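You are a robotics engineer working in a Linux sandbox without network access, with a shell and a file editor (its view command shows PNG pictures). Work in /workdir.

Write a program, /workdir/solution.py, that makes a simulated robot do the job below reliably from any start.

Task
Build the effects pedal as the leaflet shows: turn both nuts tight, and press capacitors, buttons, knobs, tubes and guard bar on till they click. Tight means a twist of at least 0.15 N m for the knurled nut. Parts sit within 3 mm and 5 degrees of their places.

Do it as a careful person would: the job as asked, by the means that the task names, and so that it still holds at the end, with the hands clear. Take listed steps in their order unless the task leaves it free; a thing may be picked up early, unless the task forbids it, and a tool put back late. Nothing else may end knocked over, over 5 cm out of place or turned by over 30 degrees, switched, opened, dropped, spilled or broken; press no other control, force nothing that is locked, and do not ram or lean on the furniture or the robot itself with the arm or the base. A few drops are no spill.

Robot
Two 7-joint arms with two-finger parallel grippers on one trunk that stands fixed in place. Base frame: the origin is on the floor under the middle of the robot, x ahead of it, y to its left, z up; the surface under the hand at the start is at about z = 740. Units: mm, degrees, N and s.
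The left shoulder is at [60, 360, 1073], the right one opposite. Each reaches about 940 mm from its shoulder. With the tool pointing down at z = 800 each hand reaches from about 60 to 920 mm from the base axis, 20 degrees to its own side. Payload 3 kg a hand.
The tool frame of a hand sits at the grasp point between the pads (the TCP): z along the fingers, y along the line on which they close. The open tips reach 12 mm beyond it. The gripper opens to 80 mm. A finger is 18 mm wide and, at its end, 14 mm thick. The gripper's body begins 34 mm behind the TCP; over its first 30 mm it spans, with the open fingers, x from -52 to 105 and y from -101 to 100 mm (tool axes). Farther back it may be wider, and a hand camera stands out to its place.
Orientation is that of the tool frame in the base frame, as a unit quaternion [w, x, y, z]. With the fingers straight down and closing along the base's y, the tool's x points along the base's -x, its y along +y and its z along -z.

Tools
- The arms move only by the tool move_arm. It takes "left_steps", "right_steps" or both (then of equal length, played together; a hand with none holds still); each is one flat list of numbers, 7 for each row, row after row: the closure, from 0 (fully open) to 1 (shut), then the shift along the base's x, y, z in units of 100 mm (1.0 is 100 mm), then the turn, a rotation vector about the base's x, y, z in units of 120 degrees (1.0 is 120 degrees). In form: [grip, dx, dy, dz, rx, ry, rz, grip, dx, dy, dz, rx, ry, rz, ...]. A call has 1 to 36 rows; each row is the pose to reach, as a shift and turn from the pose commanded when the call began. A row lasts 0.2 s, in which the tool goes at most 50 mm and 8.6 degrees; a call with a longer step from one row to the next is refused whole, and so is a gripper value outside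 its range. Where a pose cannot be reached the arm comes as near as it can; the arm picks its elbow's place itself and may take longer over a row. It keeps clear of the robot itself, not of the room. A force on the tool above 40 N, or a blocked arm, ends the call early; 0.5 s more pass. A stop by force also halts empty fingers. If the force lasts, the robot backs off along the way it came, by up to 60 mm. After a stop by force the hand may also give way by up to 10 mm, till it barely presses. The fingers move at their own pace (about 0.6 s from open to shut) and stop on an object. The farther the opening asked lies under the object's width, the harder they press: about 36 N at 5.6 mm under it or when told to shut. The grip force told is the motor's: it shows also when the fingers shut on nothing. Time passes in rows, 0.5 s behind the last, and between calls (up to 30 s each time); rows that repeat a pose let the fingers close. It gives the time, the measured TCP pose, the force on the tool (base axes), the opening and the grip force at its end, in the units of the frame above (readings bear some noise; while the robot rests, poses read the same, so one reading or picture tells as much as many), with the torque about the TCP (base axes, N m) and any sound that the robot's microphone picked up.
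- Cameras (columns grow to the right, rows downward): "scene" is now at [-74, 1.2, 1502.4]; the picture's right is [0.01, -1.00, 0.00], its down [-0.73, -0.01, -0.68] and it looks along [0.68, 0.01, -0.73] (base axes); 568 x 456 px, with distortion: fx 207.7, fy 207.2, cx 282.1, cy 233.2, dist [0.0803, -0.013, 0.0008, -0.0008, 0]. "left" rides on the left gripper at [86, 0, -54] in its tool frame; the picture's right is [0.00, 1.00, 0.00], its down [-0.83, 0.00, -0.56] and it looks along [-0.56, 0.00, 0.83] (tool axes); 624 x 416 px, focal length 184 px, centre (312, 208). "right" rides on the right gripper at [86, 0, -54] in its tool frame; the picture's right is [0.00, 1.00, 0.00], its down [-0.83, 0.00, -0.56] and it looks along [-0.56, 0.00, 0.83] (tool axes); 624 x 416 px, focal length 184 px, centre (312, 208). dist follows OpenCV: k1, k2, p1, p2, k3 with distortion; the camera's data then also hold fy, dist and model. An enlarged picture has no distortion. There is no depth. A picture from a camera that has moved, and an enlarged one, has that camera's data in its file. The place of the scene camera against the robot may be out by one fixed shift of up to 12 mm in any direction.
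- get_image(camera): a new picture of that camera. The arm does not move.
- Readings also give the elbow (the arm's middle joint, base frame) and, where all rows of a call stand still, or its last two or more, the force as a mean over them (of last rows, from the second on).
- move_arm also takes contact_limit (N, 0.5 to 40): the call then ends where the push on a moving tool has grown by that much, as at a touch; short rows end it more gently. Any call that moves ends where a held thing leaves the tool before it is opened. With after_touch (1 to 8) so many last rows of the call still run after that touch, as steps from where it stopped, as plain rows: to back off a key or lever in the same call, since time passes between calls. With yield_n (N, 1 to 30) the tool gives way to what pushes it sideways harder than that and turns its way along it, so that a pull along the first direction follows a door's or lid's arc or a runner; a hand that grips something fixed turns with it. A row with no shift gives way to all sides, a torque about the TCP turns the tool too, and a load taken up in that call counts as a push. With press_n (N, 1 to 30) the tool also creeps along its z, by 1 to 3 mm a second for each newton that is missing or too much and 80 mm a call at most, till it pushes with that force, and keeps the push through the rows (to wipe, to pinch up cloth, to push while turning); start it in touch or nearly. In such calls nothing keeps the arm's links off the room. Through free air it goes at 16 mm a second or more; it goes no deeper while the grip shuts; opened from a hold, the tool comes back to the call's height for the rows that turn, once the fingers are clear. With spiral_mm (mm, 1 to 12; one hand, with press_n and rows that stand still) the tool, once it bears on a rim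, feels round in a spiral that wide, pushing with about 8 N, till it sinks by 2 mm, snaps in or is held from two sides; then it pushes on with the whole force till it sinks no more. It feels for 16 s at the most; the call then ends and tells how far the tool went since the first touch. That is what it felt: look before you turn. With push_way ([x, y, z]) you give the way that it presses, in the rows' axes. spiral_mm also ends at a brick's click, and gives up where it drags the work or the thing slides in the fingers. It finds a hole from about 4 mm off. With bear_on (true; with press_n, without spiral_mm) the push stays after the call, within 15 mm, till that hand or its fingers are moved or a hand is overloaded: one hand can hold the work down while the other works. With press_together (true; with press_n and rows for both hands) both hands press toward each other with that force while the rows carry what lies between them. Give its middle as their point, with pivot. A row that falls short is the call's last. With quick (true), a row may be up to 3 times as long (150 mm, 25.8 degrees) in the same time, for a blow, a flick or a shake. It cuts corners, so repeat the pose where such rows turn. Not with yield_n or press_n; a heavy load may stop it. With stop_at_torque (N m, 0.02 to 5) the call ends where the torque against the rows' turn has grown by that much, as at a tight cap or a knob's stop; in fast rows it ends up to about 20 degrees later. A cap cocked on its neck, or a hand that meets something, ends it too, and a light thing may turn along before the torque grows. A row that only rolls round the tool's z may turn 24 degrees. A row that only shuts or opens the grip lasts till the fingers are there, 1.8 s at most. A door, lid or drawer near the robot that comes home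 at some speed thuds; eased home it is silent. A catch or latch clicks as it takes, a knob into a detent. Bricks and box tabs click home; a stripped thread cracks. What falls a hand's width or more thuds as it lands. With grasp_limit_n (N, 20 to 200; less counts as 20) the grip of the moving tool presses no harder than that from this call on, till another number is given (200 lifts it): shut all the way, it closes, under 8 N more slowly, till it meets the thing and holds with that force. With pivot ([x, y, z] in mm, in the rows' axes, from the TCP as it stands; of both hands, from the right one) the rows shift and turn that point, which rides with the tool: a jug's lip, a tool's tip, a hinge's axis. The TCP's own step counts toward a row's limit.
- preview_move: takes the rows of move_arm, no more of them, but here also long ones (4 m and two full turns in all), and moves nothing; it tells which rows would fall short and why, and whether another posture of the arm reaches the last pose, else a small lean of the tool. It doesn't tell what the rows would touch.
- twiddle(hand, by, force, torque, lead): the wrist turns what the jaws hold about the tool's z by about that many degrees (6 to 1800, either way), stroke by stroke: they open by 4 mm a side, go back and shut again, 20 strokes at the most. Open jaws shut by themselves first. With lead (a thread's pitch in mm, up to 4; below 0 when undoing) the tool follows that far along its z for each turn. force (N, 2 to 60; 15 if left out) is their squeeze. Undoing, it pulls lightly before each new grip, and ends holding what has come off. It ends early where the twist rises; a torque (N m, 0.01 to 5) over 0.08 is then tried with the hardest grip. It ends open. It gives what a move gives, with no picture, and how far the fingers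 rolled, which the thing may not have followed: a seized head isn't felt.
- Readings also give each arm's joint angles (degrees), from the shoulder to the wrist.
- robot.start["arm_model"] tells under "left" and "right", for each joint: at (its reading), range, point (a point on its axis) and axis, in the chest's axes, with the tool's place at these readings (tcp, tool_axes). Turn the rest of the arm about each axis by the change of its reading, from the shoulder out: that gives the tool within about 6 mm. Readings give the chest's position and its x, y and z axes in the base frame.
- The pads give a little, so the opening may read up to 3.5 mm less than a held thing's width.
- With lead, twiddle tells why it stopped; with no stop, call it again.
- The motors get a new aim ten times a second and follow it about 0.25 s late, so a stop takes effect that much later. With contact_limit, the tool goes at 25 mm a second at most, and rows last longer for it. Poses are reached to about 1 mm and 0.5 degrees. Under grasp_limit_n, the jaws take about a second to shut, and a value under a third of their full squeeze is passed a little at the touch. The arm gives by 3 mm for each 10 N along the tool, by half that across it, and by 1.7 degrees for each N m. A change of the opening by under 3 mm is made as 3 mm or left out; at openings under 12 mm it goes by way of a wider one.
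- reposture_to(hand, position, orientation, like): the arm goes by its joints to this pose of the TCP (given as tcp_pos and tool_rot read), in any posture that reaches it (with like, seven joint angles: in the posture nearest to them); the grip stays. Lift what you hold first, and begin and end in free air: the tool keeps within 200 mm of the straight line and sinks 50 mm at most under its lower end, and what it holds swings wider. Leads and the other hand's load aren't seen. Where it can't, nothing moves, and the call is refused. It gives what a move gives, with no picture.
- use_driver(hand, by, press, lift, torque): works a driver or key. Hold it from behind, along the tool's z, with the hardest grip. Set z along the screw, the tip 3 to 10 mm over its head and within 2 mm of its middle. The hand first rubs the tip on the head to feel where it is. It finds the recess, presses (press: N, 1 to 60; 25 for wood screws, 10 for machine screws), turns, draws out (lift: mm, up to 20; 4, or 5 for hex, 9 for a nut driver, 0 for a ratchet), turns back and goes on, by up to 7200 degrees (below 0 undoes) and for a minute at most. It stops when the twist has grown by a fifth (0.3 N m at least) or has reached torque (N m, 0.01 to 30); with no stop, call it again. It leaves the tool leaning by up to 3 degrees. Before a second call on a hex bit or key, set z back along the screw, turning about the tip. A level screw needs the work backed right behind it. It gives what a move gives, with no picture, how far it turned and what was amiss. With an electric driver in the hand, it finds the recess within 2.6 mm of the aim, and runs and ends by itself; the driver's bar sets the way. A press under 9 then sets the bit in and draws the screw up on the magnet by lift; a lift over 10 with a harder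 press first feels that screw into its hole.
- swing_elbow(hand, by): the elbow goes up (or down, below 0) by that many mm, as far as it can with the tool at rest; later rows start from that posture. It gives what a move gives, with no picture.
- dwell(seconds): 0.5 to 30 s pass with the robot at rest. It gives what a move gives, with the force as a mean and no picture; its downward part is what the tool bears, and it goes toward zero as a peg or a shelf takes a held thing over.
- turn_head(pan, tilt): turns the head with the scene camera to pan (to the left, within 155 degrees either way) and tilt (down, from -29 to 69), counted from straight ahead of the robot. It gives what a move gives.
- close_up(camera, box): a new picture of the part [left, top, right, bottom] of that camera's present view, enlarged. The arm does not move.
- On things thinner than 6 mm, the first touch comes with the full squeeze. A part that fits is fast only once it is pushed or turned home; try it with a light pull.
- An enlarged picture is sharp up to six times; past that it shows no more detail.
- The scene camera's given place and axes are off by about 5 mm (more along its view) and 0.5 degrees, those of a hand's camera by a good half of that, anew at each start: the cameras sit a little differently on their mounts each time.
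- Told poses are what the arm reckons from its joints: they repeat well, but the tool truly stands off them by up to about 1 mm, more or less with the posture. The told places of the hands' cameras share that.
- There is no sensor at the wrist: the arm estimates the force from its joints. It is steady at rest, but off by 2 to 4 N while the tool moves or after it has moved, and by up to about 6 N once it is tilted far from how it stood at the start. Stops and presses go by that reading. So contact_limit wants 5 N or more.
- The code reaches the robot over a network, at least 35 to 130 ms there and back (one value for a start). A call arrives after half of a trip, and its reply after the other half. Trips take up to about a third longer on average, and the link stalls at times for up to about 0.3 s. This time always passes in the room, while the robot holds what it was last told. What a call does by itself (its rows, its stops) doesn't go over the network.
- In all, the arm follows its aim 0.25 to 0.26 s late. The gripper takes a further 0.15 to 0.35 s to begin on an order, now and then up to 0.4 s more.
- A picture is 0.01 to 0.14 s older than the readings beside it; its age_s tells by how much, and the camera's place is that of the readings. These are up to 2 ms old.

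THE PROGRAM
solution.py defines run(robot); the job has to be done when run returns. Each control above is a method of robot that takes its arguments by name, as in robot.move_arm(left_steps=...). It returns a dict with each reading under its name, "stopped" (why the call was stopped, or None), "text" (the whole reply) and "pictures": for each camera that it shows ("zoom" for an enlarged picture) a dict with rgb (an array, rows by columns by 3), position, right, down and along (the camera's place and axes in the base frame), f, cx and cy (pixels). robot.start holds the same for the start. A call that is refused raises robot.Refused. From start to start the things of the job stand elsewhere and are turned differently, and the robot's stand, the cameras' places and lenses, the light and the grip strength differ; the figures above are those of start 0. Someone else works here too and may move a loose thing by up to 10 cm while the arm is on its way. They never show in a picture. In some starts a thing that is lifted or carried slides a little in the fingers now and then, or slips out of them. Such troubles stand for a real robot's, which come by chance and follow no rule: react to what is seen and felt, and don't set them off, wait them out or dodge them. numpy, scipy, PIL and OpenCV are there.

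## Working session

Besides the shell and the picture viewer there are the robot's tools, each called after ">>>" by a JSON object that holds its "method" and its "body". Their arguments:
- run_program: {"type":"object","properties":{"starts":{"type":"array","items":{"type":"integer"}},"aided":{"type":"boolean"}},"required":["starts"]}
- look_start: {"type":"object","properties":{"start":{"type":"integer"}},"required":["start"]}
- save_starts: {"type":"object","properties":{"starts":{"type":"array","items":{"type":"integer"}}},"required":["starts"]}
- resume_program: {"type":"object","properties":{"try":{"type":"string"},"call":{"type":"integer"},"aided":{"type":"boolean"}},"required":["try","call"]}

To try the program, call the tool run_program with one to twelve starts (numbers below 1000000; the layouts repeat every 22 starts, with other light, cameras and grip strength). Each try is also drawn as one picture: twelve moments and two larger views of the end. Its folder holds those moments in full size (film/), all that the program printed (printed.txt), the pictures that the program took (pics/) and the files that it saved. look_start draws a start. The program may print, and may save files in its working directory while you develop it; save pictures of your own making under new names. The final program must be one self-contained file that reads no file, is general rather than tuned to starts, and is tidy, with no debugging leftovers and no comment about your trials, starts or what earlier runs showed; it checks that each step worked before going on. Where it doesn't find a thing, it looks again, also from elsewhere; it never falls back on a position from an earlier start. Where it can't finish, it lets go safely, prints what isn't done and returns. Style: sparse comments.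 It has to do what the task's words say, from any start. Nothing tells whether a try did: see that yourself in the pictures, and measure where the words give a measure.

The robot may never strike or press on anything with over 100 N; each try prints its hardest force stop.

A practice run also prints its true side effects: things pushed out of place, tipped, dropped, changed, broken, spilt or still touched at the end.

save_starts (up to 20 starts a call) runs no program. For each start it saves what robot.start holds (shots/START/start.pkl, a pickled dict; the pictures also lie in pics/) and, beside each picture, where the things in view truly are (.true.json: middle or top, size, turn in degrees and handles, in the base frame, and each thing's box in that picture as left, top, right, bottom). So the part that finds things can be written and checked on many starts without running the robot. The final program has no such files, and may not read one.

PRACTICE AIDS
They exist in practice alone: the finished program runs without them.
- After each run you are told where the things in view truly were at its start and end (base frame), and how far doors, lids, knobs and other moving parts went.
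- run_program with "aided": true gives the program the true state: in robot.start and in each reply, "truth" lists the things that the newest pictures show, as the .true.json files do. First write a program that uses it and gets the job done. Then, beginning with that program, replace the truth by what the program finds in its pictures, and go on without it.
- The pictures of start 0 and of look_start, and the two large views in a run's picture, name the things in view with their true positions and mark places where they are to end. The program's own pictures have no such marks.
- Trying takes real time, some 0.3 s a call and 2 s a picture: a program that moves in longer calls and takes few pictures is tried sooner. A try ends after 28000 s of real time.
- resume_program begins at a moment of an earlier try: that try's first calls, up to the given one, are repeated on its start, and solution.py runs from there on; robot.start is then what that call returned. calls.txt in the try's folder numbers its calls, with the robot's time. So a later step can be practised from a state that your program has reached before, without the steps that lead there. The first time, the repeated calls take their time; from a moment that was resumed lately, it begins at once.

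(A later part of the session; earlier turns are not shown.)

View /tmp/a.png

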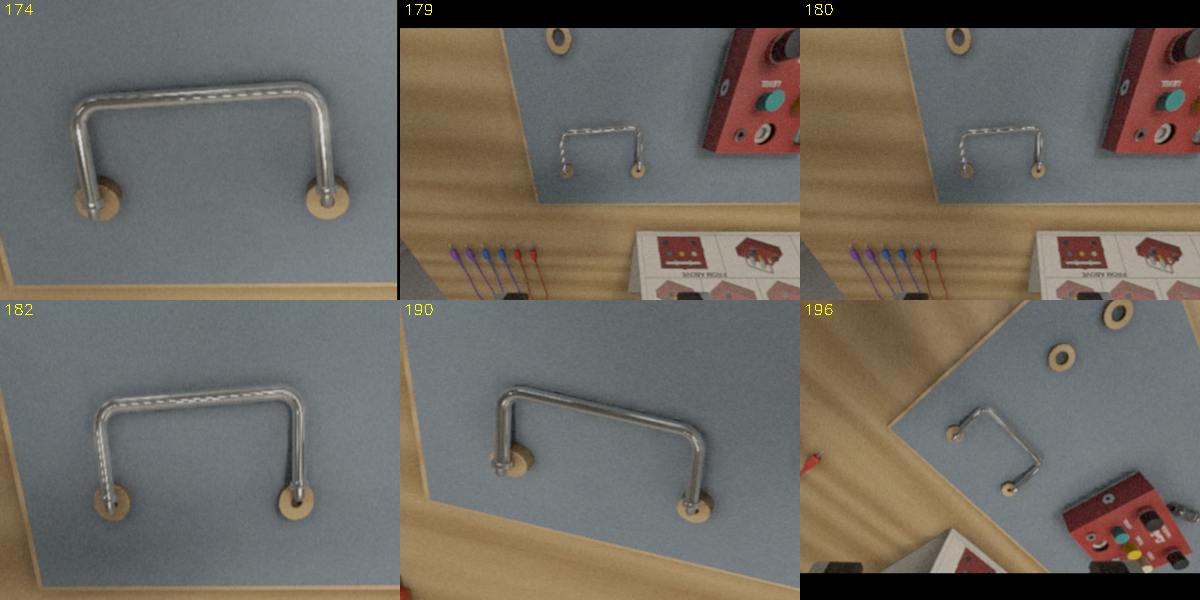

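```bash
cd /workdir; wc -l src/*; cat src/00* src/05* src/10* src/20* 2>/dev/null
```

```text
    31 src/05_dev.py
   167 src/10_geometry.py
   257 src/20_edges.py
   220 src/30_arms.py
   186 src/35_parts.py
   324 src/40_sight.py
   281 src/50_plans.py
   118 src/60_moves.py
   238 src/65_watch.py
   376 src/70_job.py
  2198 total
import time, pickle, numpy as np
DEV = dict(log=None, n=0, pics=[], tag='', t0=time.time(), truth=None, t=0)
def log(*a):
    if DEV['log'] is None: DEV['log'] = open('log.txt', 'w') if DEV.get('live') else __import__('sys').stdout
    with np.printoptions(precision=1, suppress=True, linewidth=200):
        print(*[round(float(x), 2) if isinstance(x, (float, np.floating)) else x for x in a], file=DEV['log'], flush=True)
def note_call(tool, args, r):
    DEV['n'] += 1
    if r.get('truth'): DEV['truth'] = r['truth']
    DEV['t'] = r.get('t', DEV['t'])
    if tool == 'close_up': return
    h = args.get('hand') or ('left' if 'left_steps' in args else 'right')
    extra = [l[:170] for l in r['text'].split('\n') if not l.startswith(('left_', 'right_', 'chest', 'head', 't:', 'stops so far')) and 'joints allow' not in l]
    opt = {k: v for k, v in args.items() if not k.endswith('steps') and k not in ('hand', 'position', 'orientation', 'like')}
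    log(f"  .{DEV['n']} {tool[:4]} {h[0]}", r.get(h + '_tcp_pos'), 'F', r.get(h + '_contact_force'), 'w', r.get(h + '_width'), 'j', [int(v) for v in r.get(h + '_joint angles', [])], opt or '', *extra)
def note_picture(p, arm):
    p.id = len(DEV['pics'])
    DEV['pics'].append(dict(n=DEV['n'], tag=DEV['tag'], hand=arm.name, tool=(p.tool.p, p.tool.R), cam=(p.mount.pose.p, p.mount.pose.R), cast=p.mount.cast,
        arms=[((a.pose.p, a.pose.R), a.width) for a in arm.rig.arms], truth=DEV['truth'],
        loads=[a.load and (a.load.kind.name, a.in_hand.p.copy(), a.in_hand.R.copy()) for a in arm.rig.arms],
        things=[(t.kind.name, t.pose.p, t.pose.R, t.fixed) for t in DEV['job'].bench.things if t.kind.edges], level=DEV['job'].bench.level))
    DEV['tag'] = ''
    pickle.dump(DEV['pics'], open('index.pkl', 'wb'))
def true_of(name, near):
    ts = [t for t in DEV['truth'] or [] if name.split()[-1] in t['name'] and (name.split()[0] in t['name'])]
    if not ts: return ''
    t = min(ts, key=lambda t: np.linalg.norm(np.array(t['centre']) - near))
    return f"TRUE d {(np.array(t['centre']) - near).round(1)} tilt {t['tilt']} yaw {t['yaw']}"
def dump_bench(job):
    b = job.bench
    pickle.dump(dict(middle=b.middle, mat=(b.mat.p, b.mat.R), half=b.half, bare=np.packbits(b.bare), things=[(t.kind.name, t.pose.p, t.pose.R, t.kind.solids[0].__dict__ if t.kind.name == 'holder' else None) for t in b.things]), open('bench.pkl', 'wb'))
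from collections import Counter
from copy import copy
from functools import cache, cached_property

import cv2
import numpy as np
from scipy.spatial.transform import Rotation

X, Y, Z = np.eye(3)


def vec(*v):
    return np.array(v, float)


def norm(v):
    return float(np.linalg.norm(v))


def unit(v):
    return v / (np.linalg.norm(v, axis=-1, keepdims=True) + 1e-12)


def grid(*axes):
    return np.stack(np.meshgrid(*axes, indexing="ij"), -1).reshape(-1, len(axes)).astype(float)


def ramp(v, lo, hi):
    return np.clip((v - lo) / (hi - lo), 0, 1)


def spin(rotvec):
    return cv2.Rodrigues(np.radians(np.asarray(rotvec, float)))[0]


def turn(axis, degrees):
    return spin(unit(axis) * degrees)


def rotvec(R):
    return Rotation.from_matrix(R).as_rotvec(degrees=True)


def angle(a, b):
    return float(np.degrees(np.arccos(np.clip(unit(a) @ unit(b), -1, 1))))


def swing(a, b):
    """The smallest rotation that takes direction a to direction b."""
    axis = np.cross(a, b)
    if norm(axis) < 1e-9:
        axis = np.cross(a, X if abs(a[0]) < 0.9 * norm(a) else Y)
    return turn(axis, angle(a, b))


def heading(degrees):
    return vec(np.cos(np.radians(degrees)), np.sin(np.radians(degrees)), 0)


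def bearing(v):
    return float(np.degrees(np.arctan2(v[1], v[0])))


def wrap(degrees, period=360):
    return (degrees + period / 2) % period - period / 2


class Pose:
    def __init__(self, p=(0, 0, 0), R=None):
        self.p = np.array(p, float)
        self.R = np.eye(3) if R is None else np.array(R, float)

    def __matmul__(self, other):
        if isinstance(other, Pose):
            return Pose(self.p + self.R @ other.p, self.R @ other.R)
        return np.asarray(other, float) @ self.R.T + self.p

    @property
    def inv(self):
        return Pose(-self.R.T @ self.p, self.R.T)

    @property
    def axis(self):
        return self.R[:, 2]

    def shifted(self, d):
        return Pose(self.p + d, self.R)

    def nudged(self, d):
        return Pose(self.p + d[:3], spin(d[3:6]) @ self.R)

    def toward(self, other, share):
        return self.nudged(share * self.gap(other))

    def gap(self, other):
        return np.r_[other.p - self.p, rotvec(other.R @ self.R.T)]


class Box:
    def __init__(self, x, y, z):
        self.lo, self.hi = np.sort(np.array([x, y, z], float)).T

    @cached_property
    def points(self):
        P = grid(*(np.linspace(a, b, int((b - a) / 12) + 2) for a, b in zip(self.lo, self.hi)))
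        return P[self.distance(P) > -0.01]

    def span(self, eye, rays, inset):
        rays = np.where(abs(rays) < 1e-9, 1e-9, rays)
        a, b = (self.lo + inset - eye) / rays, (self.hi - inset - eye) / rays
        return np.minimum(a, b).max(-1), np.maximum(a, b).min(-1)

    def distance(self, P):
        d = np.maximum(self.lo - P, P - self.hi)
        return np.linalg.norm(np.maximum(d, 0), axis=-1) + np.minimum(d.max(-1), 0)


class Post:
    """An upright cylinder."""

    def __init__(self, r, z, at=(0, 0)):
        self.r, self.z, self.at = r, z, np.array(at, float)

    @cached_property
    def points(self):
        levels = np.linspace(*self.z, int((self.z[1] - self.z[0]) / 12) + 2)
        return vec(*[vec(*self.at, z) + self.r * heading(a) for z in levels for a in range(0, 360, 45)])

    def span(self, eye, rays, inset):
        e, d = eye[:2] - self.at, rays[..., :2]
        a, b = (d * d).sum(-1) + 1e-12, d @ e
        disc = b * b - a * (e @ e - (self.r - inset) ** 2)
        root = np.sqrt(np.maximum(disc, 0))
        dz = np.where(abs(rays[..., 2]) < 1e-9, 1e-9, rays[..., 2])
        lo, hi = (self.z[0] + inset - eye[2]) / dz, (self.z[1] - inset - eye[2]) / dz
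        near = np.maximum((-b - root) / a, np.minimum(lo, hi))
        far = np.minimum((-b + root) / a, np.maximum(lo, hi))
        return near, np.where(disc > 0, far, -np.inf)

    def distance(self, P):
        radial = np.linalg.norm(P[..., :2] - self.at, axis=-1) - self.r
        axial = np.maximum(self.z[0] - P[..., 2], P[..., 2] - self.z[1])
        outside = np.hypot(np.maximum(radial, 0), np.maximum(axial, 0))
        return outside + np.minimum(np.maximum(radial, axial), 0)


class Placed:
    def __init__(self, solid, pose):
        self.solid, self.pose = solid, pose

    @property
    def points(self):
        return self.pose @ self.solid.points

    def span(self, eye, rays, inset):
        return self.solid.span(self.pose.inv @ eye, rays @ self.pose.R, inset)

    def distance(self, P):
        return self.solid.distance(self.pose.inv @ P)


def hidden(P, eye, solids, inset):
    out = np.zeros(P.shape[:-1], bool)
    for solid in solids:
        near, far = solid.span(eye, P - eye, inset)
        out |= (near < far) & (near < 1) & (far > 0)
    return out


# ---------------------------------------------------------------- pictures and edge models

# How the colour inside an edge differs from that outside it; ANY takes every contrast.
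ANY, LIGHT, DARK = vec(0, 0, 0), unit(vec(1, 1, 1)), unit(vec(-1, -1, -1))
RED, GREEN, BLUE = unit(vec(2, -1, -1)), unit(vec(-1, 1.6, -0.6)), unit(vec(-1, 0, 1))
YELLOW, TEAL = unit(vec(1, 1, -2)), unit(vec(-2, 1, 1))


class Picture:
    def __init__(self, data, mount, tool, blinds):
        self.rgb = np.asarray(data["rgb"], np.float32)
        self.height, self.width = self.rgb.shape[:2]
        self.f, self.centre = float(data["f"]), vec(data["cx"], data["cy"]) - 0.5
        self.mount, self.tool, self.blinds = mount, tool, blinds
        self.soft = cv2.GaussianBlur(self.rgb, (0, 0), 0.8)

    @property
    def camera(self):
        return self.tool @ self.mount.pose

    def project(self, P):
        v = self.camera.inv @ P
        return self.centre + self.f * v[..., :2] / np.maximum(v[..., 2:], 1.0)

    def shows(self, P, border=3):
        uv, eye = self.project(P), self.camera.p
        ok = (uv > border).all(-1) & (uv < vec(self.width, self.height) - 1 - border).all(-1)
        for pose, solids in self.blinds:
            ok &= ~hidden(pose.inv @ P, pose.inv @ eye, solids, -0.7)
        return ok

    def sample(self, uv, image=None):
        image = self.soft if image is None else image
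        flat = np.asarray(uv, np.float32).reshape(-1, 2)
        grid = np.concatenate([flat, np.zeros((-len(flat) % 256 + 256, 2), np.float32)]).reshape(-1, 256, 2)
        out = cv2.remap(image, grid, None, cv2.INTER_LINEAR, borderMode=cv2.BORDER_REPLICATE)
        return out.reshape(-1, *image.shape[2:])[:len(flat)].reshape(uv.shape[:-1] + image.shape[2:])

    def colour(self, P):
        return self.sample(self.project(P))

    def light(self, P):
        return np.log(self.colour(P).mean(-1) + 4)

    @cached_property
    def tints(self):
        """Red and blue against green, and brightness against the surroundings, as logarithms."""
        logs = np.log(self.soft + 4)
        grey = cv2.resize(self.soft.mean(2), None, fx=0.25, fy=0.25, interpolation=cv2.INTER_AREA)
        around = cv2.resize(cv2.medianBlur(grey.astype(np.uint8), 31), (self.width, self.height))
        return np.dstack([logs[..., 0] - logs[..., 1], logs[..., 2] - logs[..., 1],
                          np.log((self.soft.mean(2) + 4) / (around + np.float32(4)))])

    def tint(self, P):
        return self.sample(self.project(P), self.tints) - self.mount.cast

    def scale(self, p):
        """Pixels for each mm at p."""
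        return self.f / max((self.camera.inv @ p)[2], 20.0)


class Mount:
    """Where a camera sits on its hand, and the tint in which it shows the mat."""

    def __init__(self, pose):
        self.pose, self.cast = pose, np.zeros(3)


def edge(P, along, outward, tone):
    return np.stack(np.broadcast_arrays(P, along, outward, tone), 1)


def moved(edges, pose):
    return np.concatenate([(pose @ edges[:, 0])[:, None], edges[:, 1:3] @ pose.R.T, edges[:, 3:]], 1)


def line(a, b, outward, tone, step=2.5):
    a, b = np.asarray(a, float), np.asarray(b, float)
    n = max(2, int(norm(b - a) / step))
    return edge(a + np.outer((np.arange(n) + 0.5) / n, b - a), unit(b - a), outward, tone)


def rim(r, z, tone, at=(0, 0), n=24):
    t = (np.arange(n) + 0.5) * 2 * np.pi / n
    out = np.stack([np.cos(t), np.sin(t), 0 * t], 1)
    return edge(vec(*at, z) + r * out, np.cross(Z, out), out, tone)


def arc(r, z, eye, outward, tone):
    """The part of a rim that faces the eye."""
    e = rim(r, z, tone, n=32)
    e = e[e[:, 2] @ unit(eye * vec(1, 1, 0)) > 0.25]
    e[:, 2] = outward
    return e


def frame(x, y, z, tone, step=2.5, skip=1.0):
    sides = [line((v, y[0] + skip, z), (v, y[1] - skip, z), s * X, tone, step) for v, s in zip(x, (-1, 1))]
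    sides += [line((x[0] + skip, v, z), (x[1] - skip, v, z), s * Y, tone, step) for v, s in zip(y, (-1, 1))]
    return np.concatenate(sides)


def limbs(post, eye, tone, step=1.5):
    """The two straight edges of a cylinder's silhouette."""
    d = eye[:2] - post.at
    if norm(d) < 1.2 * post.r:
        return np.zeros((0, 4, 3))
    half = np.degrees(np.arccos(post.r / norm(d)))
    sides = [heading(bearing(d) + s * half) for s in (-1, 1)]
    return np.concatenate([line(vec(*post.at, post.z[0]) + post.r * n, vec(*post.at, post.z[1]) + post.r * n,
                                n, tone, step) for n in sides])


def post_outline(post, eye, tone, n=32):
    parts = [limbs(post, eye, tone)]
    for z, sign in zip(post.z, (-1, 1)):
        e = rim(post.r, z, tone, post.at, n)
        e = e[(((eye - e[:, 0]) * e[:, 2]).sum(1) > 0) != (sign * (eye[2] - z) > 0)]
        e[:, 2] += sign * Z
        parts.append(e)
    return np.concatenate(parts)


def box_outline(box, eye, tone, step=2.5, inner=None):
    parts, ends = [], (box.lo, box.hi)
    for k in range(3):
        i, j = (k + 1) % 3, (k + 2) % 3
        for si in (0, 1):
            for sj in (0, 1):
                a, b, out = box.lo.copy(), box.hi.copy(), np.zeros(3)
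                a[i] = b[i] = ends[si][i]
                a[j] = b[j] = ends[sj][j]
                a[k], b[k], out[i], out[j] = a[k] + 1, b[k] - 1, 2 * si - 1, 2 * sj - 1
                facing = int(out[i] * (eye[i] - a[i]) > 0) + int(out[j] * (eye[j] - a[j]) > 0)
                if facing == 1 or (facing == 2 and inner is not None):
                    parts.append(line(a, b, out, tone if facing == 1 else inner, step))
    return np.concatenate(parts)


class Model:
    """A part: solids that take up room, and the edges that it shows to an eye."""

    def __init__(self, solids, edges, glass=False):
        self.solids, self.edges = solids, edges
        self.opaque = [] if glass else solids


class Trace:
    """The visible edges of a model at a pose in one picture."""

    def __init__(self, picture, model, pose):
        eye = pose.inv @ picture.camera.p
        e = np.concatenate(model.edges(eye))
        e = e[~hidden(e[:, 0], eye, model.opaque, 0.35)]
        self.expected = len(e)
        e = e[picture.shows(pose @ e[:, 0])]
        self.picture, self.P, self.tone = picture, e[:, 0], e[:, 3]
        self.uv = picture.project(pose @ self.P)
        self.along = unit(picture.project(pose @ (self.P + 0.1 * e[:, 1])) - self.uv)
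        normal = self.along[:, ::-1] * vec(1, -1)
        outward = picture.project(pose @ (self.P + 0.1 * e[:, 2])) - self.uv
        self.normal = normal * np.where((normal * outward).sum(1) < 0, -1, 1)[:, None]

    def contrast(self, reach):
        """The wanted contrast, and the plain one, at each pixel along each edge's normal."""
        s = np.arange(-reach - 3, reach + 4)
        uv = self.uv[:, None] + s[:, None] * self.normal[:, None]
        v = sum(self.picture.sample(uv + k * self.along[:, None]) for k in (-1.5, 0, 1.5)) / 3
        step = v[:, 2:-4] - v[:, 4:-2]
        ratio = step / ((v[:, :-6] + v[:, 6:]) / 2 + 14)
        free = ~self.tone.any(1)
        wanted = np.where(free[:, None], np.linalg.norm(ratio, axis=2), (ratio * self.tone[:, None]).sum(2))
        return wanted, np.linalg.norm(step, axis=2)

    def match(self, reach, least=0.04):
        wanted, plain = self.contrast(reach + 2)
        s, rows = np.arange(-reach - 2, reach + 3), np.arange(len(wanted))
        merit = np.sqrt(np.maximum(wanted, 0)) * np.exp(-0.35 * (s / reach) ** 2)
        peak = (wanted[:, 2:-2] >= wanted[:, 1:-3]) & (wanted[:, 2:-2] >= wanted[:, 3:-1])
        k = 2 + np.argmax(merit[:, 2:-2] * peak, 1)
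        self.weight = np.clip(wanted[rows, k] / least - 1, 0, 1) * peak[rows, k - 2]
        k = k + np.argmax([plain[rows, k + d] for d in (-1, 0, 1)], 0) - 1
        a, b, c = (plain[rows, k + d] for d in (-1, 0, 1))
        offset = s[k] + np.clip(0.5 * (a - c) / np.minimum(a - 2 * b + c, -1e-6), -0.7, 0.7)
        self.found = self.uv + offset[:, None] * self.normal
        return self

    def misses(self, pose):
        return ((self.picture.project(pose @ self.P) - self.found) * self.normal).sum(1)


def solve(misses, weight, spread, start, width):
    """Robust least squares; spread is how far each unknown may stray from zero."""
    x = np.array(start, float)
    r = misses(x)
    J = np.stack([(misses(x + 0.01 * d) - r) / 0.01 for d in np.eye(len(x))], 1)
    step, prior = np.zeros(len(x)), 1 / np.asarray(spread, float) ** 2
    for k in range(8):
        w = weight / (1 + ((r + J @ step) / (width * max(1, 3 - k / 2))) ** 2) ** 2 / 4
        step = -np.linalg.solve(J.T @ (J * w[:, None]) + np.diag(prior), J.T @ (w * r) + prior * x)
    return x + step


class Fit:
    """A model's pose, drawn onto the edges in some pictures. Quality is the share of edges found."""

    def __init__(self, model, pose, pictures, spread, reaches=(3, 1.5, 0.8, 0.5), held=False):
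        def placed(x, picture):
            return picture.tool @ pose.nudged(x) if held else pose.nudged(x)

        def misses(x):
            return np.concatenate([t.misses(placed(x, t.picture)) for t in traces])

        x, self.quality, self.seen = np.zeros(6), 0.0, 0.0
        for reach in reaches:
            traces = [Trace(p, model, placed(x, p)) for p in pictures]
            expected = max(t.expected for t in traces)
            traces = [t for t in traces if len(t.P) > 3]
            if not traces:
                break
            pixels = [max(2, round(reach * t.picture.scale(placed(x, t.picture).p))) for t in traces]
            weight = np.concatenate([t.match(n).weight for t, n in zip(traces, pixels)])
            x = solve(misses, weight, spread, x, max(1.0, np.mean(pixels) / 3))
            slack = np.concatenate([[max(1.5, 0.3 * n / reach)] * len(t.P) for t, n in zip(traces, pixels)])
            self.quality = float(np.mean(weight / (1 + (misses(x) / slack) ** 4)))
            self.seen = len(weight) / expected
        self.pose = pose.nudged(x)


def level_shifts(radius, step):
    steps = step * np.arange(-int(radius / step), int(radius / step) + 1)
    shifts = grid(steps, steps, [0])
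    return shifts[np.linalg.norm(shifts, axis=1) <= radius + 0.1]


def sweep(model, poses, pictures, shifts, step):
    """The poses, each under the shift at which its edges show most clearly; the clearest first."""
    found = []
    for pose in poses:
        total, count, least = np.zeros(len(shifts)), 0, 1
        for picture in pictures:
            trace = Trace(picture, model, pose)
            stride = 1 + trace.expected // 120
            keep = slice(None, None, stride)
            P, tone = pose @ trace.P[keep], trace.tone[keep]
            count, least = count + len(P), max(least, 0.6 * trace.expected / stride)
            if len(P):
                uv = picture.project(P + shifts[:, None])
                across = max(1.2, 0.7 * step * picture.scale(pose.p)) * trace.normal[keep]
                inside, outside = picture.sample(uv - across), picture.sample(uv + across)
                ratio = (inside - outside) / ((inside + outside) / 2 + 14)
                wanted = np.where(tone.any(1), (ratio * tone).sum(2), 0.7 * np.linalg.norm(ratio, axis=2))
                total += np.tanh(np.maximum(wanted, -0.03) / 0.25).sum(1)
        found.append((total.max() / max(count, least), pose.shifted(shifts[total.argmax()])))
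    return [pose for _, pose in sorted(found, key=lambda f: -f[0])]
```

```bash
cd /workdir; cat src/30* src/35*
```

```text
# ---------------------------------------------------------------- the arms

DOWN = np.diag([-1.0, 1.0, -1.0])
TIP, PAD, FINGER = 12.1, 8.75, 14.1
EYE = vec(85.7, 0, -53.8)


class Trouble(Exception):
    """Something went otherwise than planned."""


class Lost(Trouble):
    """Things are no longer where they were seen."""


def downward(yaw):
    return turn(Z, yaw) @ DOWN


def hand_solids(width):
    steps = ((0, FINGER, -6.4, TIP), (8, 20, -15, -6.4), (9, 26, -34, -15))
    fingers = [Box((-PAD, PAD), (s * (width / 2 + a), s * (width / 2 + b)), (lo, hi))
               for s in (-1, 1) for a, b, lo, hi in steps]
    return fingers + [Box((-12, 12), (-101, 101), (-50, -34)), Box((-20, 20), (-101, 101), (-110, -50))]


def wrist_solids():
    return [Box((-52, 0), (-18, 18), (-90, -42)), Box((70, 106), (-13, 13), (-88, -44)), Post(48, (-135, -110)),
            Post(88, (-260, -135))]


@cache
def finger_points(width):
    levels = ((TIP, 4.5, 0, FINGER), (10.8, 7.4, 0, FINGER), (7.5, PAD, 0, FINGER), (3, PAD, 0, FINGER),
              (-2, PAD, 0, FINGER), (-7, PAD, 0, 15), (-14, 10, 12, 20), (-22, 11, 10, 26), (-29, 11, 10, 26))
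    return vec(*[(u * x, s * (width / 2 + y), z) for z, x, a, b in levels for s in (-1, 1)
                 for u in (-1, -0.35, 0.35, 1) for y in np.linspace(a, b, 4)])


def body_points():
    P = [(u * x, y, z) for x, z, end in ((11, -34, 88), (14, -46, 100), (18, -66, 101), (23, -100, 101))
         for u in (-1, 0, 1) for y in np.linspace(-end, end, 21)]
    P += [(x, y, z) for x, z in ((-28, -42), (-40, -42), (-52, -42), (-52, -58), (-52, -74), (-52, -90))
          for y in (-18, -6, 6, 18)]
    P += [(x, y, z) for x, z in ((88, -44), (79, -51), (70, -58), (97, -58), (106, -72), (60, -72), (40, -80))
          for y in (-13, 0, 13)]
    P += [r * heading(a) + z * Z for r, z in ((48, -110), (88, -135), (60, -200)) for a in range(0, 360, 15)]
    return vec(*P)


BODY = body_points()


class Arm:
    def __init__(self, rig, name):
        self.rig, self.robot, self.name = rig, rig.robot, name
        self.side = 1 if name == "left" else -1
        start = self.robot.start
        chest = Pose(start["chest position"], np.array(start["chest axes"]).T)
        self.shoulder = chest @ start["arm_model"][name]["point"][0]
        self.lens = start["pictures"][name]
        axes = Rotation.from_matrix(vec(*(self.lens[key] for key in ("right", "down", "along"))).T)
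        self.mount = Mount(self.pose.inv @ Pose(self.lens["position"], axes.as_matrix()))
        self.opening, self.parked = 80.0, False
        self.load = self.grasp = self.in_hand = self.origin = None
        self.failures = []

    def reading(self, key):
        return self.rig.state[f"{self.name}_{key}"]

    @property
    def pose(self):
        w, x, y, z = self.reading("tool_rot")
        return Pose(self.reading("tcp_pos"), Rotation.from_quat([x, y, z, w]).as_matrix())

    @property
    def width(self):
        return float(self.reading("width"))

    @property
    def force(self):
        return np.array(self.reading("contact_force"), float)

    def azimuth(self, p):
        return bearing(p - self.shoulder)

    def wrist(self, pose):
        """The tool's lean, its yaw, and how far that yaw is from the middle of the last joint's range."""
        lean = swing(-Z, pose.axis)
        middle = self.azimuth(pose.p - 207 * pose.axis) - 45 * self.side
        off = wrap(bearing(-(lean.T @ pose.R)[:, 0]) - middle)
        return rotvec(lean), middle + off, off

    def slack(self, pose):
        """How much further the arm could stretch, in mm."""
        d = pose.p - 207 * pose.axis - self.shoulder
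        along = d @ pose.axis
        return 719 - np.hypot(along, norm(d - along * pose.axis) - 88)

    def strain(self, pose):
        """How awkward the pose is for the arm; infinite if it is out of reach."""
        if pose.axis[2] > -0.5 or not 4 < (slack := self.slack(pose)) < 500:
            return np.inf
        twist, across = abs(self.wrist(pose)[2]), -self.side * pose.p[1]
        if twist > 150 or across > 320:
            return np.inf
        return float(3 * ramp(slack, 35, 0) + 3 * ramp(slack, 450, 500) + twist / 150 + 3 * ramp(twist, 120, 150)
                     + 6 * ramp(across, 60, 320) + 3 * (1 + pose.axis[2]))

    def dread(self, pose):
        """A cost for each time that the arm has failed at much the same pose."""
        return 5 * sum(norm(gap[:3]) < 15 and norm(gap[3:]) < 14 for gap in map(pose.gap, self.failures))

    def between(self, a, b, shares):
        (lean0, yaw0, _), (lean1, yaw1, _) = self.wrist(a), self.wrist(b)
        return [Pose(a.p + s * (b.p - a.p), spin(lean0 + s * (lean1 - lean0)) @ downward(yaw0 + s * (yaw1 - yaw0)))
                for s in shares]

    def leg(self, a, b, step):
        (lean0, yaw0, _), (lean1, yaw1, _) = self.wrist(a), self.wrist(b)
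        n = max(norm(b.p - a.p) / step, (norm(lean1 - lean0) + 1.1 * abs(yaw1 - yaw0)) / 8)
        pace = np.ones(int(np.ceil(n + 1e-6)))
        if n > 2 and step > 10:
            pace = np.r_[0.5, pace[1:], 0.5]
        return self.between(a, b, np.cumsum(pace) / pace.sum())

    def rows(self, poses):
        start = self.pose
        return [float(v) for pose in poses for v in (1 - self.opening / 80, *(start.gap(pose) / np.repeat([100, 120], 3)))]

    def play(self, poses, **options):
        self.parked = False
        reply = self.rig.call("move_arm", **{self.name + "_steps": self.rows(poses)}, **options)
        for arm in self.rig.arms:
            if arm.load and (arm.width < 0.7 * arm.grasp.least or arm is self and "left the tool" in reply["text"]):
                name, arm.load = arm.load.kind.name, None
                raise Lost(f"the {name} slipped out of the {arm.name} hand")
        return reply

    def path(self, goals, step):
        stops = [self.pose, *goals]
        return [pose for a, b in zip(stops, goals) for pose in self.leg(a, b, step)]

    def move(self, *goals, step=45, **options):
        """Goes through the goals; tells whether it got to the last one unstopped."""
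        path = self.path(goals, step)
        while path:
            n = 1
            while n < min(35, len(path)) and norm(self.pose.gap(path[n])[3:]) < 160:
                n += 1
            rows, path = path[:n], path[n:]
            reply = self.play(rows + rows[-1:], **options)
            miss = self.pose.gap(rows[-1])
            if reply["stopped"] or norm(miss[:3]) > 4 or norm(miss[3:]) > 1.5:
                return False
        return True

    def settle(self, goal):
        """Goes to a nearby goal, and works off what the joints' friction leaves of the way."""
        self.move(goal, step=20)
        for _ in range(2):
            miss = self.pose.gap(goal)
            if norm(miss[:2]) > 0.3 or norm(miss[3:]) > 0.3:
                self.play([goal] * 2)

    @property
    def twisted(self):
        return abs(self.reading("joint angles")[2]) > 70

    def untwist(self):
        """Brings the elbow back up over the line from the shoulder to the hand."""
        like = [-self.side * self.azimuth(self.pose.p), 5, 0, 130, 0, 50, 0]
        try:
            self.rig.call("reposture_to", hand=self.name, position=list(self.reading("tcp_pos")),
                          orientation=list(self.reading("tool_rot")), like=like)
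        except self.robot.Refused as refusal:
            log('refused', refusal)  #DEV
            self.rig.call("swing_elbow", hand=self.name, by=150)

    def push(self, force, rows=4, **options):
        return self.play([self.pose] * rows, press_n=force, push_way=[0, 0, -1], **options)

    def grip(self, opening):
        self.opening = float(np.clip(opening, 0, 80))
        self.play([self.pose] * 3)
        return self.width

    def look(self, points, margin=0.0):
        """An enlarged picture that takes in the points."""
        height, width = self.lens["rgb"].shape[:2]
        v = (self.pose @ self.mount.pose).inv @ np.reshape(points, (-1, 3))
        depth = np.maximum(v[:, 2:], 30)
        uv = vec(self.lens["cx"], self.lens["cy"]) + self.lens["f"] * v[:, :2] / depth
        pad = self.lens["f"] * margin / depth * np.linalg.norm(v, axis=1, keepdims=True) / depth
        lo, hi, full = (uv - pad).min(0), (uv + pad).max(0), vec(width, height)
        size = full * np.clip(((hi - lo) / full).max(), 1 / 6, 1)
        corner = np.clip((lo + hi - size) / 2, 0, full - size)
        reply = self.rig.call("close_up", camera=self.name, box=[int(round(v)) for v in (*corner, *(corner + size))])
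        blinds = [(arm.pose, hand_solids(arm.width)) for arm in self.rig.arms]
        picture = Picture(reply["pictures"]["zoom"], self.mount, self.pose, blinds)
        note_picture(picture, self)  #DEV
        return picture


class Rig:
    def __init__(self, robot):
        self.robot, self.state, self.heard = robot, dict(robot.start), ""
        self.arms = self.left, self.right = Arm(self, "left"), Arm(self, "right")

    def other(self, arm):
        return self.right if arm is self.left else self.left

    def call(self, tool, **arguments):
        reply = getattr(self.robot, tool)(**arguments)
        self.state.update(reply)
        self.heard += reply["text"]
        note_call(tool, arguments, reply)  #DEV
        return reply


# ---------------------------------------------------------------- the parts
# Pedal frame: x from the switches toward the tubes, z up from the underside of the base.

SIDES = (-1, 1)
SWITCHES = [(-36, 52 * s) for s in SIDES]


def like(tint, red, blue, width):
    return np.exp(-((tint[..., 0] - red) ** 2 + (tint[..., 1] - blue) ** 2) / width ** 2)


def wooden(tint):
    return like(tint, 0.32, -0.45, 0.2)


class Kind(Model):
    """A sort of part. The cue rates tints for it and is high at its spots, over a patch of the given radius.
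    Rests are the attitudes in which it can lie, each with the height of its origin. Other things can lie on its deck."""

    def __init__(self, name, solids, edges, cue, spots, patch, size, rests, glass=False, deck=None):
        super().__init__(solids, edges, glass)
        self.name, self.cue, self.spots, self.patch = name, cue, vec(*spots), patch
        self.size, self.rests, self.big, self.deck = size, rests, size > 50, deck
        self.points, self.round = np.concatenate([solid.points for solid in solids]), False

    def distance(self, P):
        return np.min([solid.distance(P) for solid in self.solids], 0)


def yawed(height, step, span=360, R=np.eye(3)):
    return [(turn(Z, yaw) @ R, height) for yaw in np.arange(0, span, step)]


def round_kind(name, r, half, edges, cue, spots, patch, solids=None):
    rests = [(np.eye(3), half)] + yawed(r, 12, 360 if solids else 180, turn(Y, 90))
    kind = Kind(name, solids or [Post(r, (-half, half))], edges, cue, spots, patch, np.hypot(r, half), rests, bool(solids))
    kind.round, kind.radius, kind.half = True, r, half
    return kind


def plain_kind(name, r, half, bevel, tone, cue):
    post = Post(r - 0.1, (bevel - half, half - bevel))
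    spots = [0.8 * r * heading(a) + s * half * Z for a in range(0, 360, 60) for s in (-0.7, 0, 0.5)]
    kind = round_kind(name, r, half, lambda eye: [post_outline(post, eye, tone)], cue, spots, r - 1.5)
    kind.opaque = []
    return kind


def base_kind():
    slabs = [Box((-62, 62), (-80, 80), (0, 5)), Box((-59, 59), (-77, 77), (0, 12))]
    bodies = [Box((x - 9.8, x + 9.8), (y - 9.7, y + 9.7), (12, 45)) for x, y in SWITCHES]
    stems = [Post(r, z, at) for at in SWITCHES for r, z in ((6, (45, 59)), (4, (59, 68)))]
    bracket = [Box((-52.5, -15.5), (20.7 * s, 23.5 * s), (12, 18.5)) for s in SIDES]
    bracket += [Box((-34 + 15.7 * t, -34 + 18.5 * t), (10.1 * s, 23.5 * s), (12, 18.5)) for s in SIDES for t in SIDES]
    standoffs = [Post(4, (12, 17), (x, 62.5 * s)) for x in (4, 48) for s in SIDES]
    pins = [Post(2, (17, 26), (4, 62.5 * s)) for s in SIDES]

    def edges(eye):
        return ([frame((-62, 62), (-80, 80), 4.8, LIGHT, 4)] + [box_outline(b, eye, BLUE) for b in bodies]
                + [box_outline(b, eye, DARK) for b in bracket] + [limbs(p, eye, ANY) for p in stems]
                + [post_outline(p, eye, YELLOW, 12) for p in standoffs])

    return Kind("base", slabs + bodies + stems + bracket + standoffs + pins, edges,
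                lambda t: np.maximum(like(t, 0.12, -0.09, 0.12), ramp(t[..., 2], 0.2, 0.4)),
                grid((-8, 8), (-30, 0, 30), [12]), 65, 120, yawed(0, 5), deck=slabs[1])


def board_kind():
    plate = Box((-28, 28), (-68, 68), (0, 2))
    sockets = [Post(11, (2, 22), (14, 24 * s)) for s in SIDES]
    pots, bushes, shafts = ([Post(r, z, (-19, y)) for y in (-44, 0, 44)]
                            for r, z in ((8, (2, 14)), (4.4, (14, 31)), (3, (31, 42.5))))
    rings = [Post(9.6, (2, 7), (14, 53 * s)) for s in SIDES]

    def edges(eye):
        return ([box_outline(plate, eye, GREEN)] + [post_outline(p, eye, ANY) for p in sockets + pots]
                + [post_outline(p, eye, ANY, 12) for p in shafts] + [limbs(p, eye, YELLOW) for p in bushes]
                + [rim(7.1, 22, DARK, p.at) for p in sockets] + [post_outline(p, eye, -GREEN) for p in rings]
                + [rim(2.7, 2, -GREEN, (-22, 62.5 * s), 12) for s in SIDES])

    return Kind("circuit board", [plate] + sockets + pots + bushes + shafts + rings, edges,
                lambda t: ramp(-t[..., 1], 0.1, 0.22) * ramp(-t[..., 0], -0.08, 0.04),
                grid([-3], (-60, -22, 0, 22, 60), [2]), 55, 80, yawed(4, 6), deck=plate)


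def cover_kind():
    shell = Box((-62, 62), (-80, 80), (0, 41.5))
    bushes = [Post(7, (41.5, 46.5), (40, 58 * s)) for s in SIDES]
    holes = [rim(6.8, 41.5, -RED, at) for at in SWITCHES] + [rim(5.4, 41.5, -RED, (7, y), 16) for y in (-44, 0, 44)]
    holes += [rim(12.4, 41.5, -RED, (40, 24 * s), 36) for s in SIDES]
    holes += [rim(r, 46.5, tone, p.at, n) for p in bushes for r, tone, n in ((7, -RED, 20), (3.5, DARK, 12))]
    return Kind("cover", [shell] + bushes, lambda eye: [box_outline(shell, eye, RED, 4)] + holes,
                lambda t: ramp(t[..., 0], 0.55, 0.8), grid((-20, 20), (-70, -20, 20, 70), [41.5]), 70, 110, yawed(0, 5),
                deck=shell)


def stand_kind():
    posts = [Post(10.75, (0, 10.5), (0, 58 * s)) for s in SIDES]
    spots = [vec(*p.at, 10.5) + 8 * heading(a) for p in posts for a in range(0, 360, 60)]
    return Kind("stand", posts, lambda eye: [post_outline(p, eye, YELLOW) for p in posts], wooden, spots, 9, 70,
                yawed(0, 4, 180))


def bar_kind():
    rods = [Placed(Post(4, (-52, 52)), Pose(59 * Z, turn(X, 90)))]
    rods += [Placed(Post(4, (0, 61)), Pose(58 * s * Y)) for s in SIDES]

    def edges(eye):
        return [moved(limbs(rod.solid, rod.pose.inv @ eye, ANY), rod.pose) for rod in rods]

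    return Kind("guard bar", rods, edges, None, [(0, 0, 59)], 4, 90, yawed(4, 5, 360, turn(Y, 90)))


def leaflet_kind():
    up = turn(Y, 28) @ Z
    edges = [line(-211 * Y, 211 * Y, -up, -YELLOW, 8)]
    edges += [line(211 * s * Y, 211 * s * Y + 250 * up, s * Y, LIGHT, 8) for s in SIDES]
    board = Placed(Box((-2, 60), (-213, 213), (-3, 320)), Pose(R=turn(Y, 28)))
    return Kind("leaflet", [board], lambda eye: edges, None, [], 0, 400, yawed(0, 4, 49, turn(Z, -24)), True)


def transformer_kind():
    core, tape = Box((-14.75, 14.75), (-19.8, 19.8), (-11.7, 11.6)), Box((-15.1, 15.1), (-20, 20), (-12.1, 12.1))
    corners = vec((-15.1, -12.1), (15.1, -12.1), (15.1, 12.1), (-15.1, 12.1))
    band = [line((a[0], 8.76 * s, a[1]), (b[0], 8.76 * s, b[1]), s * Y, YELLOW, 2)
            for a, b in zip(corners, np.roll(corners, 1, 0)) for s in SIDES]

    def edges(eye):
        dark, yellow = box_outline(core, eye, DARK, 2), box_outline(tape, eye, YELLOW, 2)
        return [dark[abs(dark[:, 0, 1]) > 9.5], yellow[abs(yellow[:, 0, 1]) < 8]] + band

    kind = Kind("transformer", [Box((-15, 15), (-20, 20), (-12, 12))], edges, lambda t: ramp(-t[..., 1], 0.6, 0.9),
                grid((-8, 0, 8), (-4, 4), (-6, 6)), 9, 28,
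                yawed(12, 9, 180) + yawed(15, 9, 180, turn(Y, 90)) + yawed(20, 9, 180, turn(X, 90)))
    kind.opaque = [core]
    return kind


def nut_kind():
    def edges(eye):
        face = 5 if eye[2] > 0 else -5
        side = post_outline(Post(11.6, (-5, 5)), eye, ANY, 16)
        return [rim(11.6, face, ANY, n=32), rim(6.86, face, ANY), side[side[:, 0, 2] != face]]

    def cue(t):
        return np.maximum(like(t, 0.12, -0.09, 0.1), ramp(t[..., 2], 0.2, 0.4) * like(t, 0.12, -0.09, 0.2))

    kind = round_kind("nut", 12, 5, edges, cue, [9.3 * heading(a) + 5 * Z for a in range(0, 360, 45)], 11)
    kind.opaque = []
    return kind


def tube_kind():
    def edges(eye):
        discs = [arc(8.85, 12.8 * end + 0.6 * s, eye, s * Z, LIGHT) for end in SIDES for s in SIDES]
        return discs + [limbs(Post(10.6, (-15, 17)), eye, ANY, 2.5), limbs(Post(6.9, (-9, 10)), eye, DARK, 2.5),
                        limbs(Post(6.4, (-23, -19.6)), eye, DARK, 1), arc(6.4, -22.4, eye, -Z, DARK),
                        arc(10.3, 17.8, eye, -Z, ANY), arc(8, 25.4, eye, Z, ANY)]

    solids = [Post(6.5, (-27, -17)), Post(10.3, (-17, 19)), Post(7, (19, 31))]
    return round_kind("tube", 10.3, 27, edges, lambda t: ramp(-t[..., 2], 0, 0.25) * like(t, 0.12, -0.1, 0.25),
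                      grid([0], [0], (-7, -2, 3, 8)), 9, solids)


def pad_model(width):
    edges = []
    for s in SIDES:
        def y(v):
            return s * (width / 2 + v)

        edges += [line((PAD, y(9.32), -5), (PAD, y(9.32), 6), s * Y, DARK, 0.7),
                  line((-7, y(8.55), -6.4), (6, y(8.55), -6.4), s * Y, DARK, 0.8),
                  line((7.1, y(1), 9.85), (7.1, y(8), 9.85), Z, DARK, 0.7),
                  line((-PAD, y(1), -6.45), (-PAD, y(7), -6.45), -X, DARK, 0.7)]
    return Model([], lambda eye: edges)


BASE, BOARD, COVER, STAND, BAR = base_kind(), board_kind(), cover_kind(), stand_kind(), bar_kind()
LEAFLET, TRANSFORMER, NUT, TUBE = leaflet_kind(), transformer_kind(), nut_kind(), tube_kind()
CAPACITOR = plain_kind("capacitor", 7, 10, 0.1, BLUE, lambda t: ramp(t[..., 1] - t[..., 0], 0.2, 0.45))
BUTTON = plain_kind("button", 11.5, 7.5, 0.25, DARK, lambda t: ramp(-t[..., 2], 0.2, 0.45) * like(t, 0.12, -0.1, 0.3))
CREAM_KNOB = plain_kind("cream knob", 9.5, 8.5, 0.5, ANY, lambda t: like(t, 0.17, -0.26, 0.13) * ramp(t[..., 2], -0.4, 0))
YELLOW_KNOB = plain_kind("yellow knob", 9.5, 8.5, 0.5, YELLOW, lambda t: ramp(-t[..., 1], 0.6, 0.9))
TEAL_KNOB = plain_kind("teal knob", 9.5, 8.5, 0.5, TEAL, lambda t: ramp(-t[..., 0], 0.1, 0.3) * like(t, t[..., 0], -0.1, 0.3))
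```

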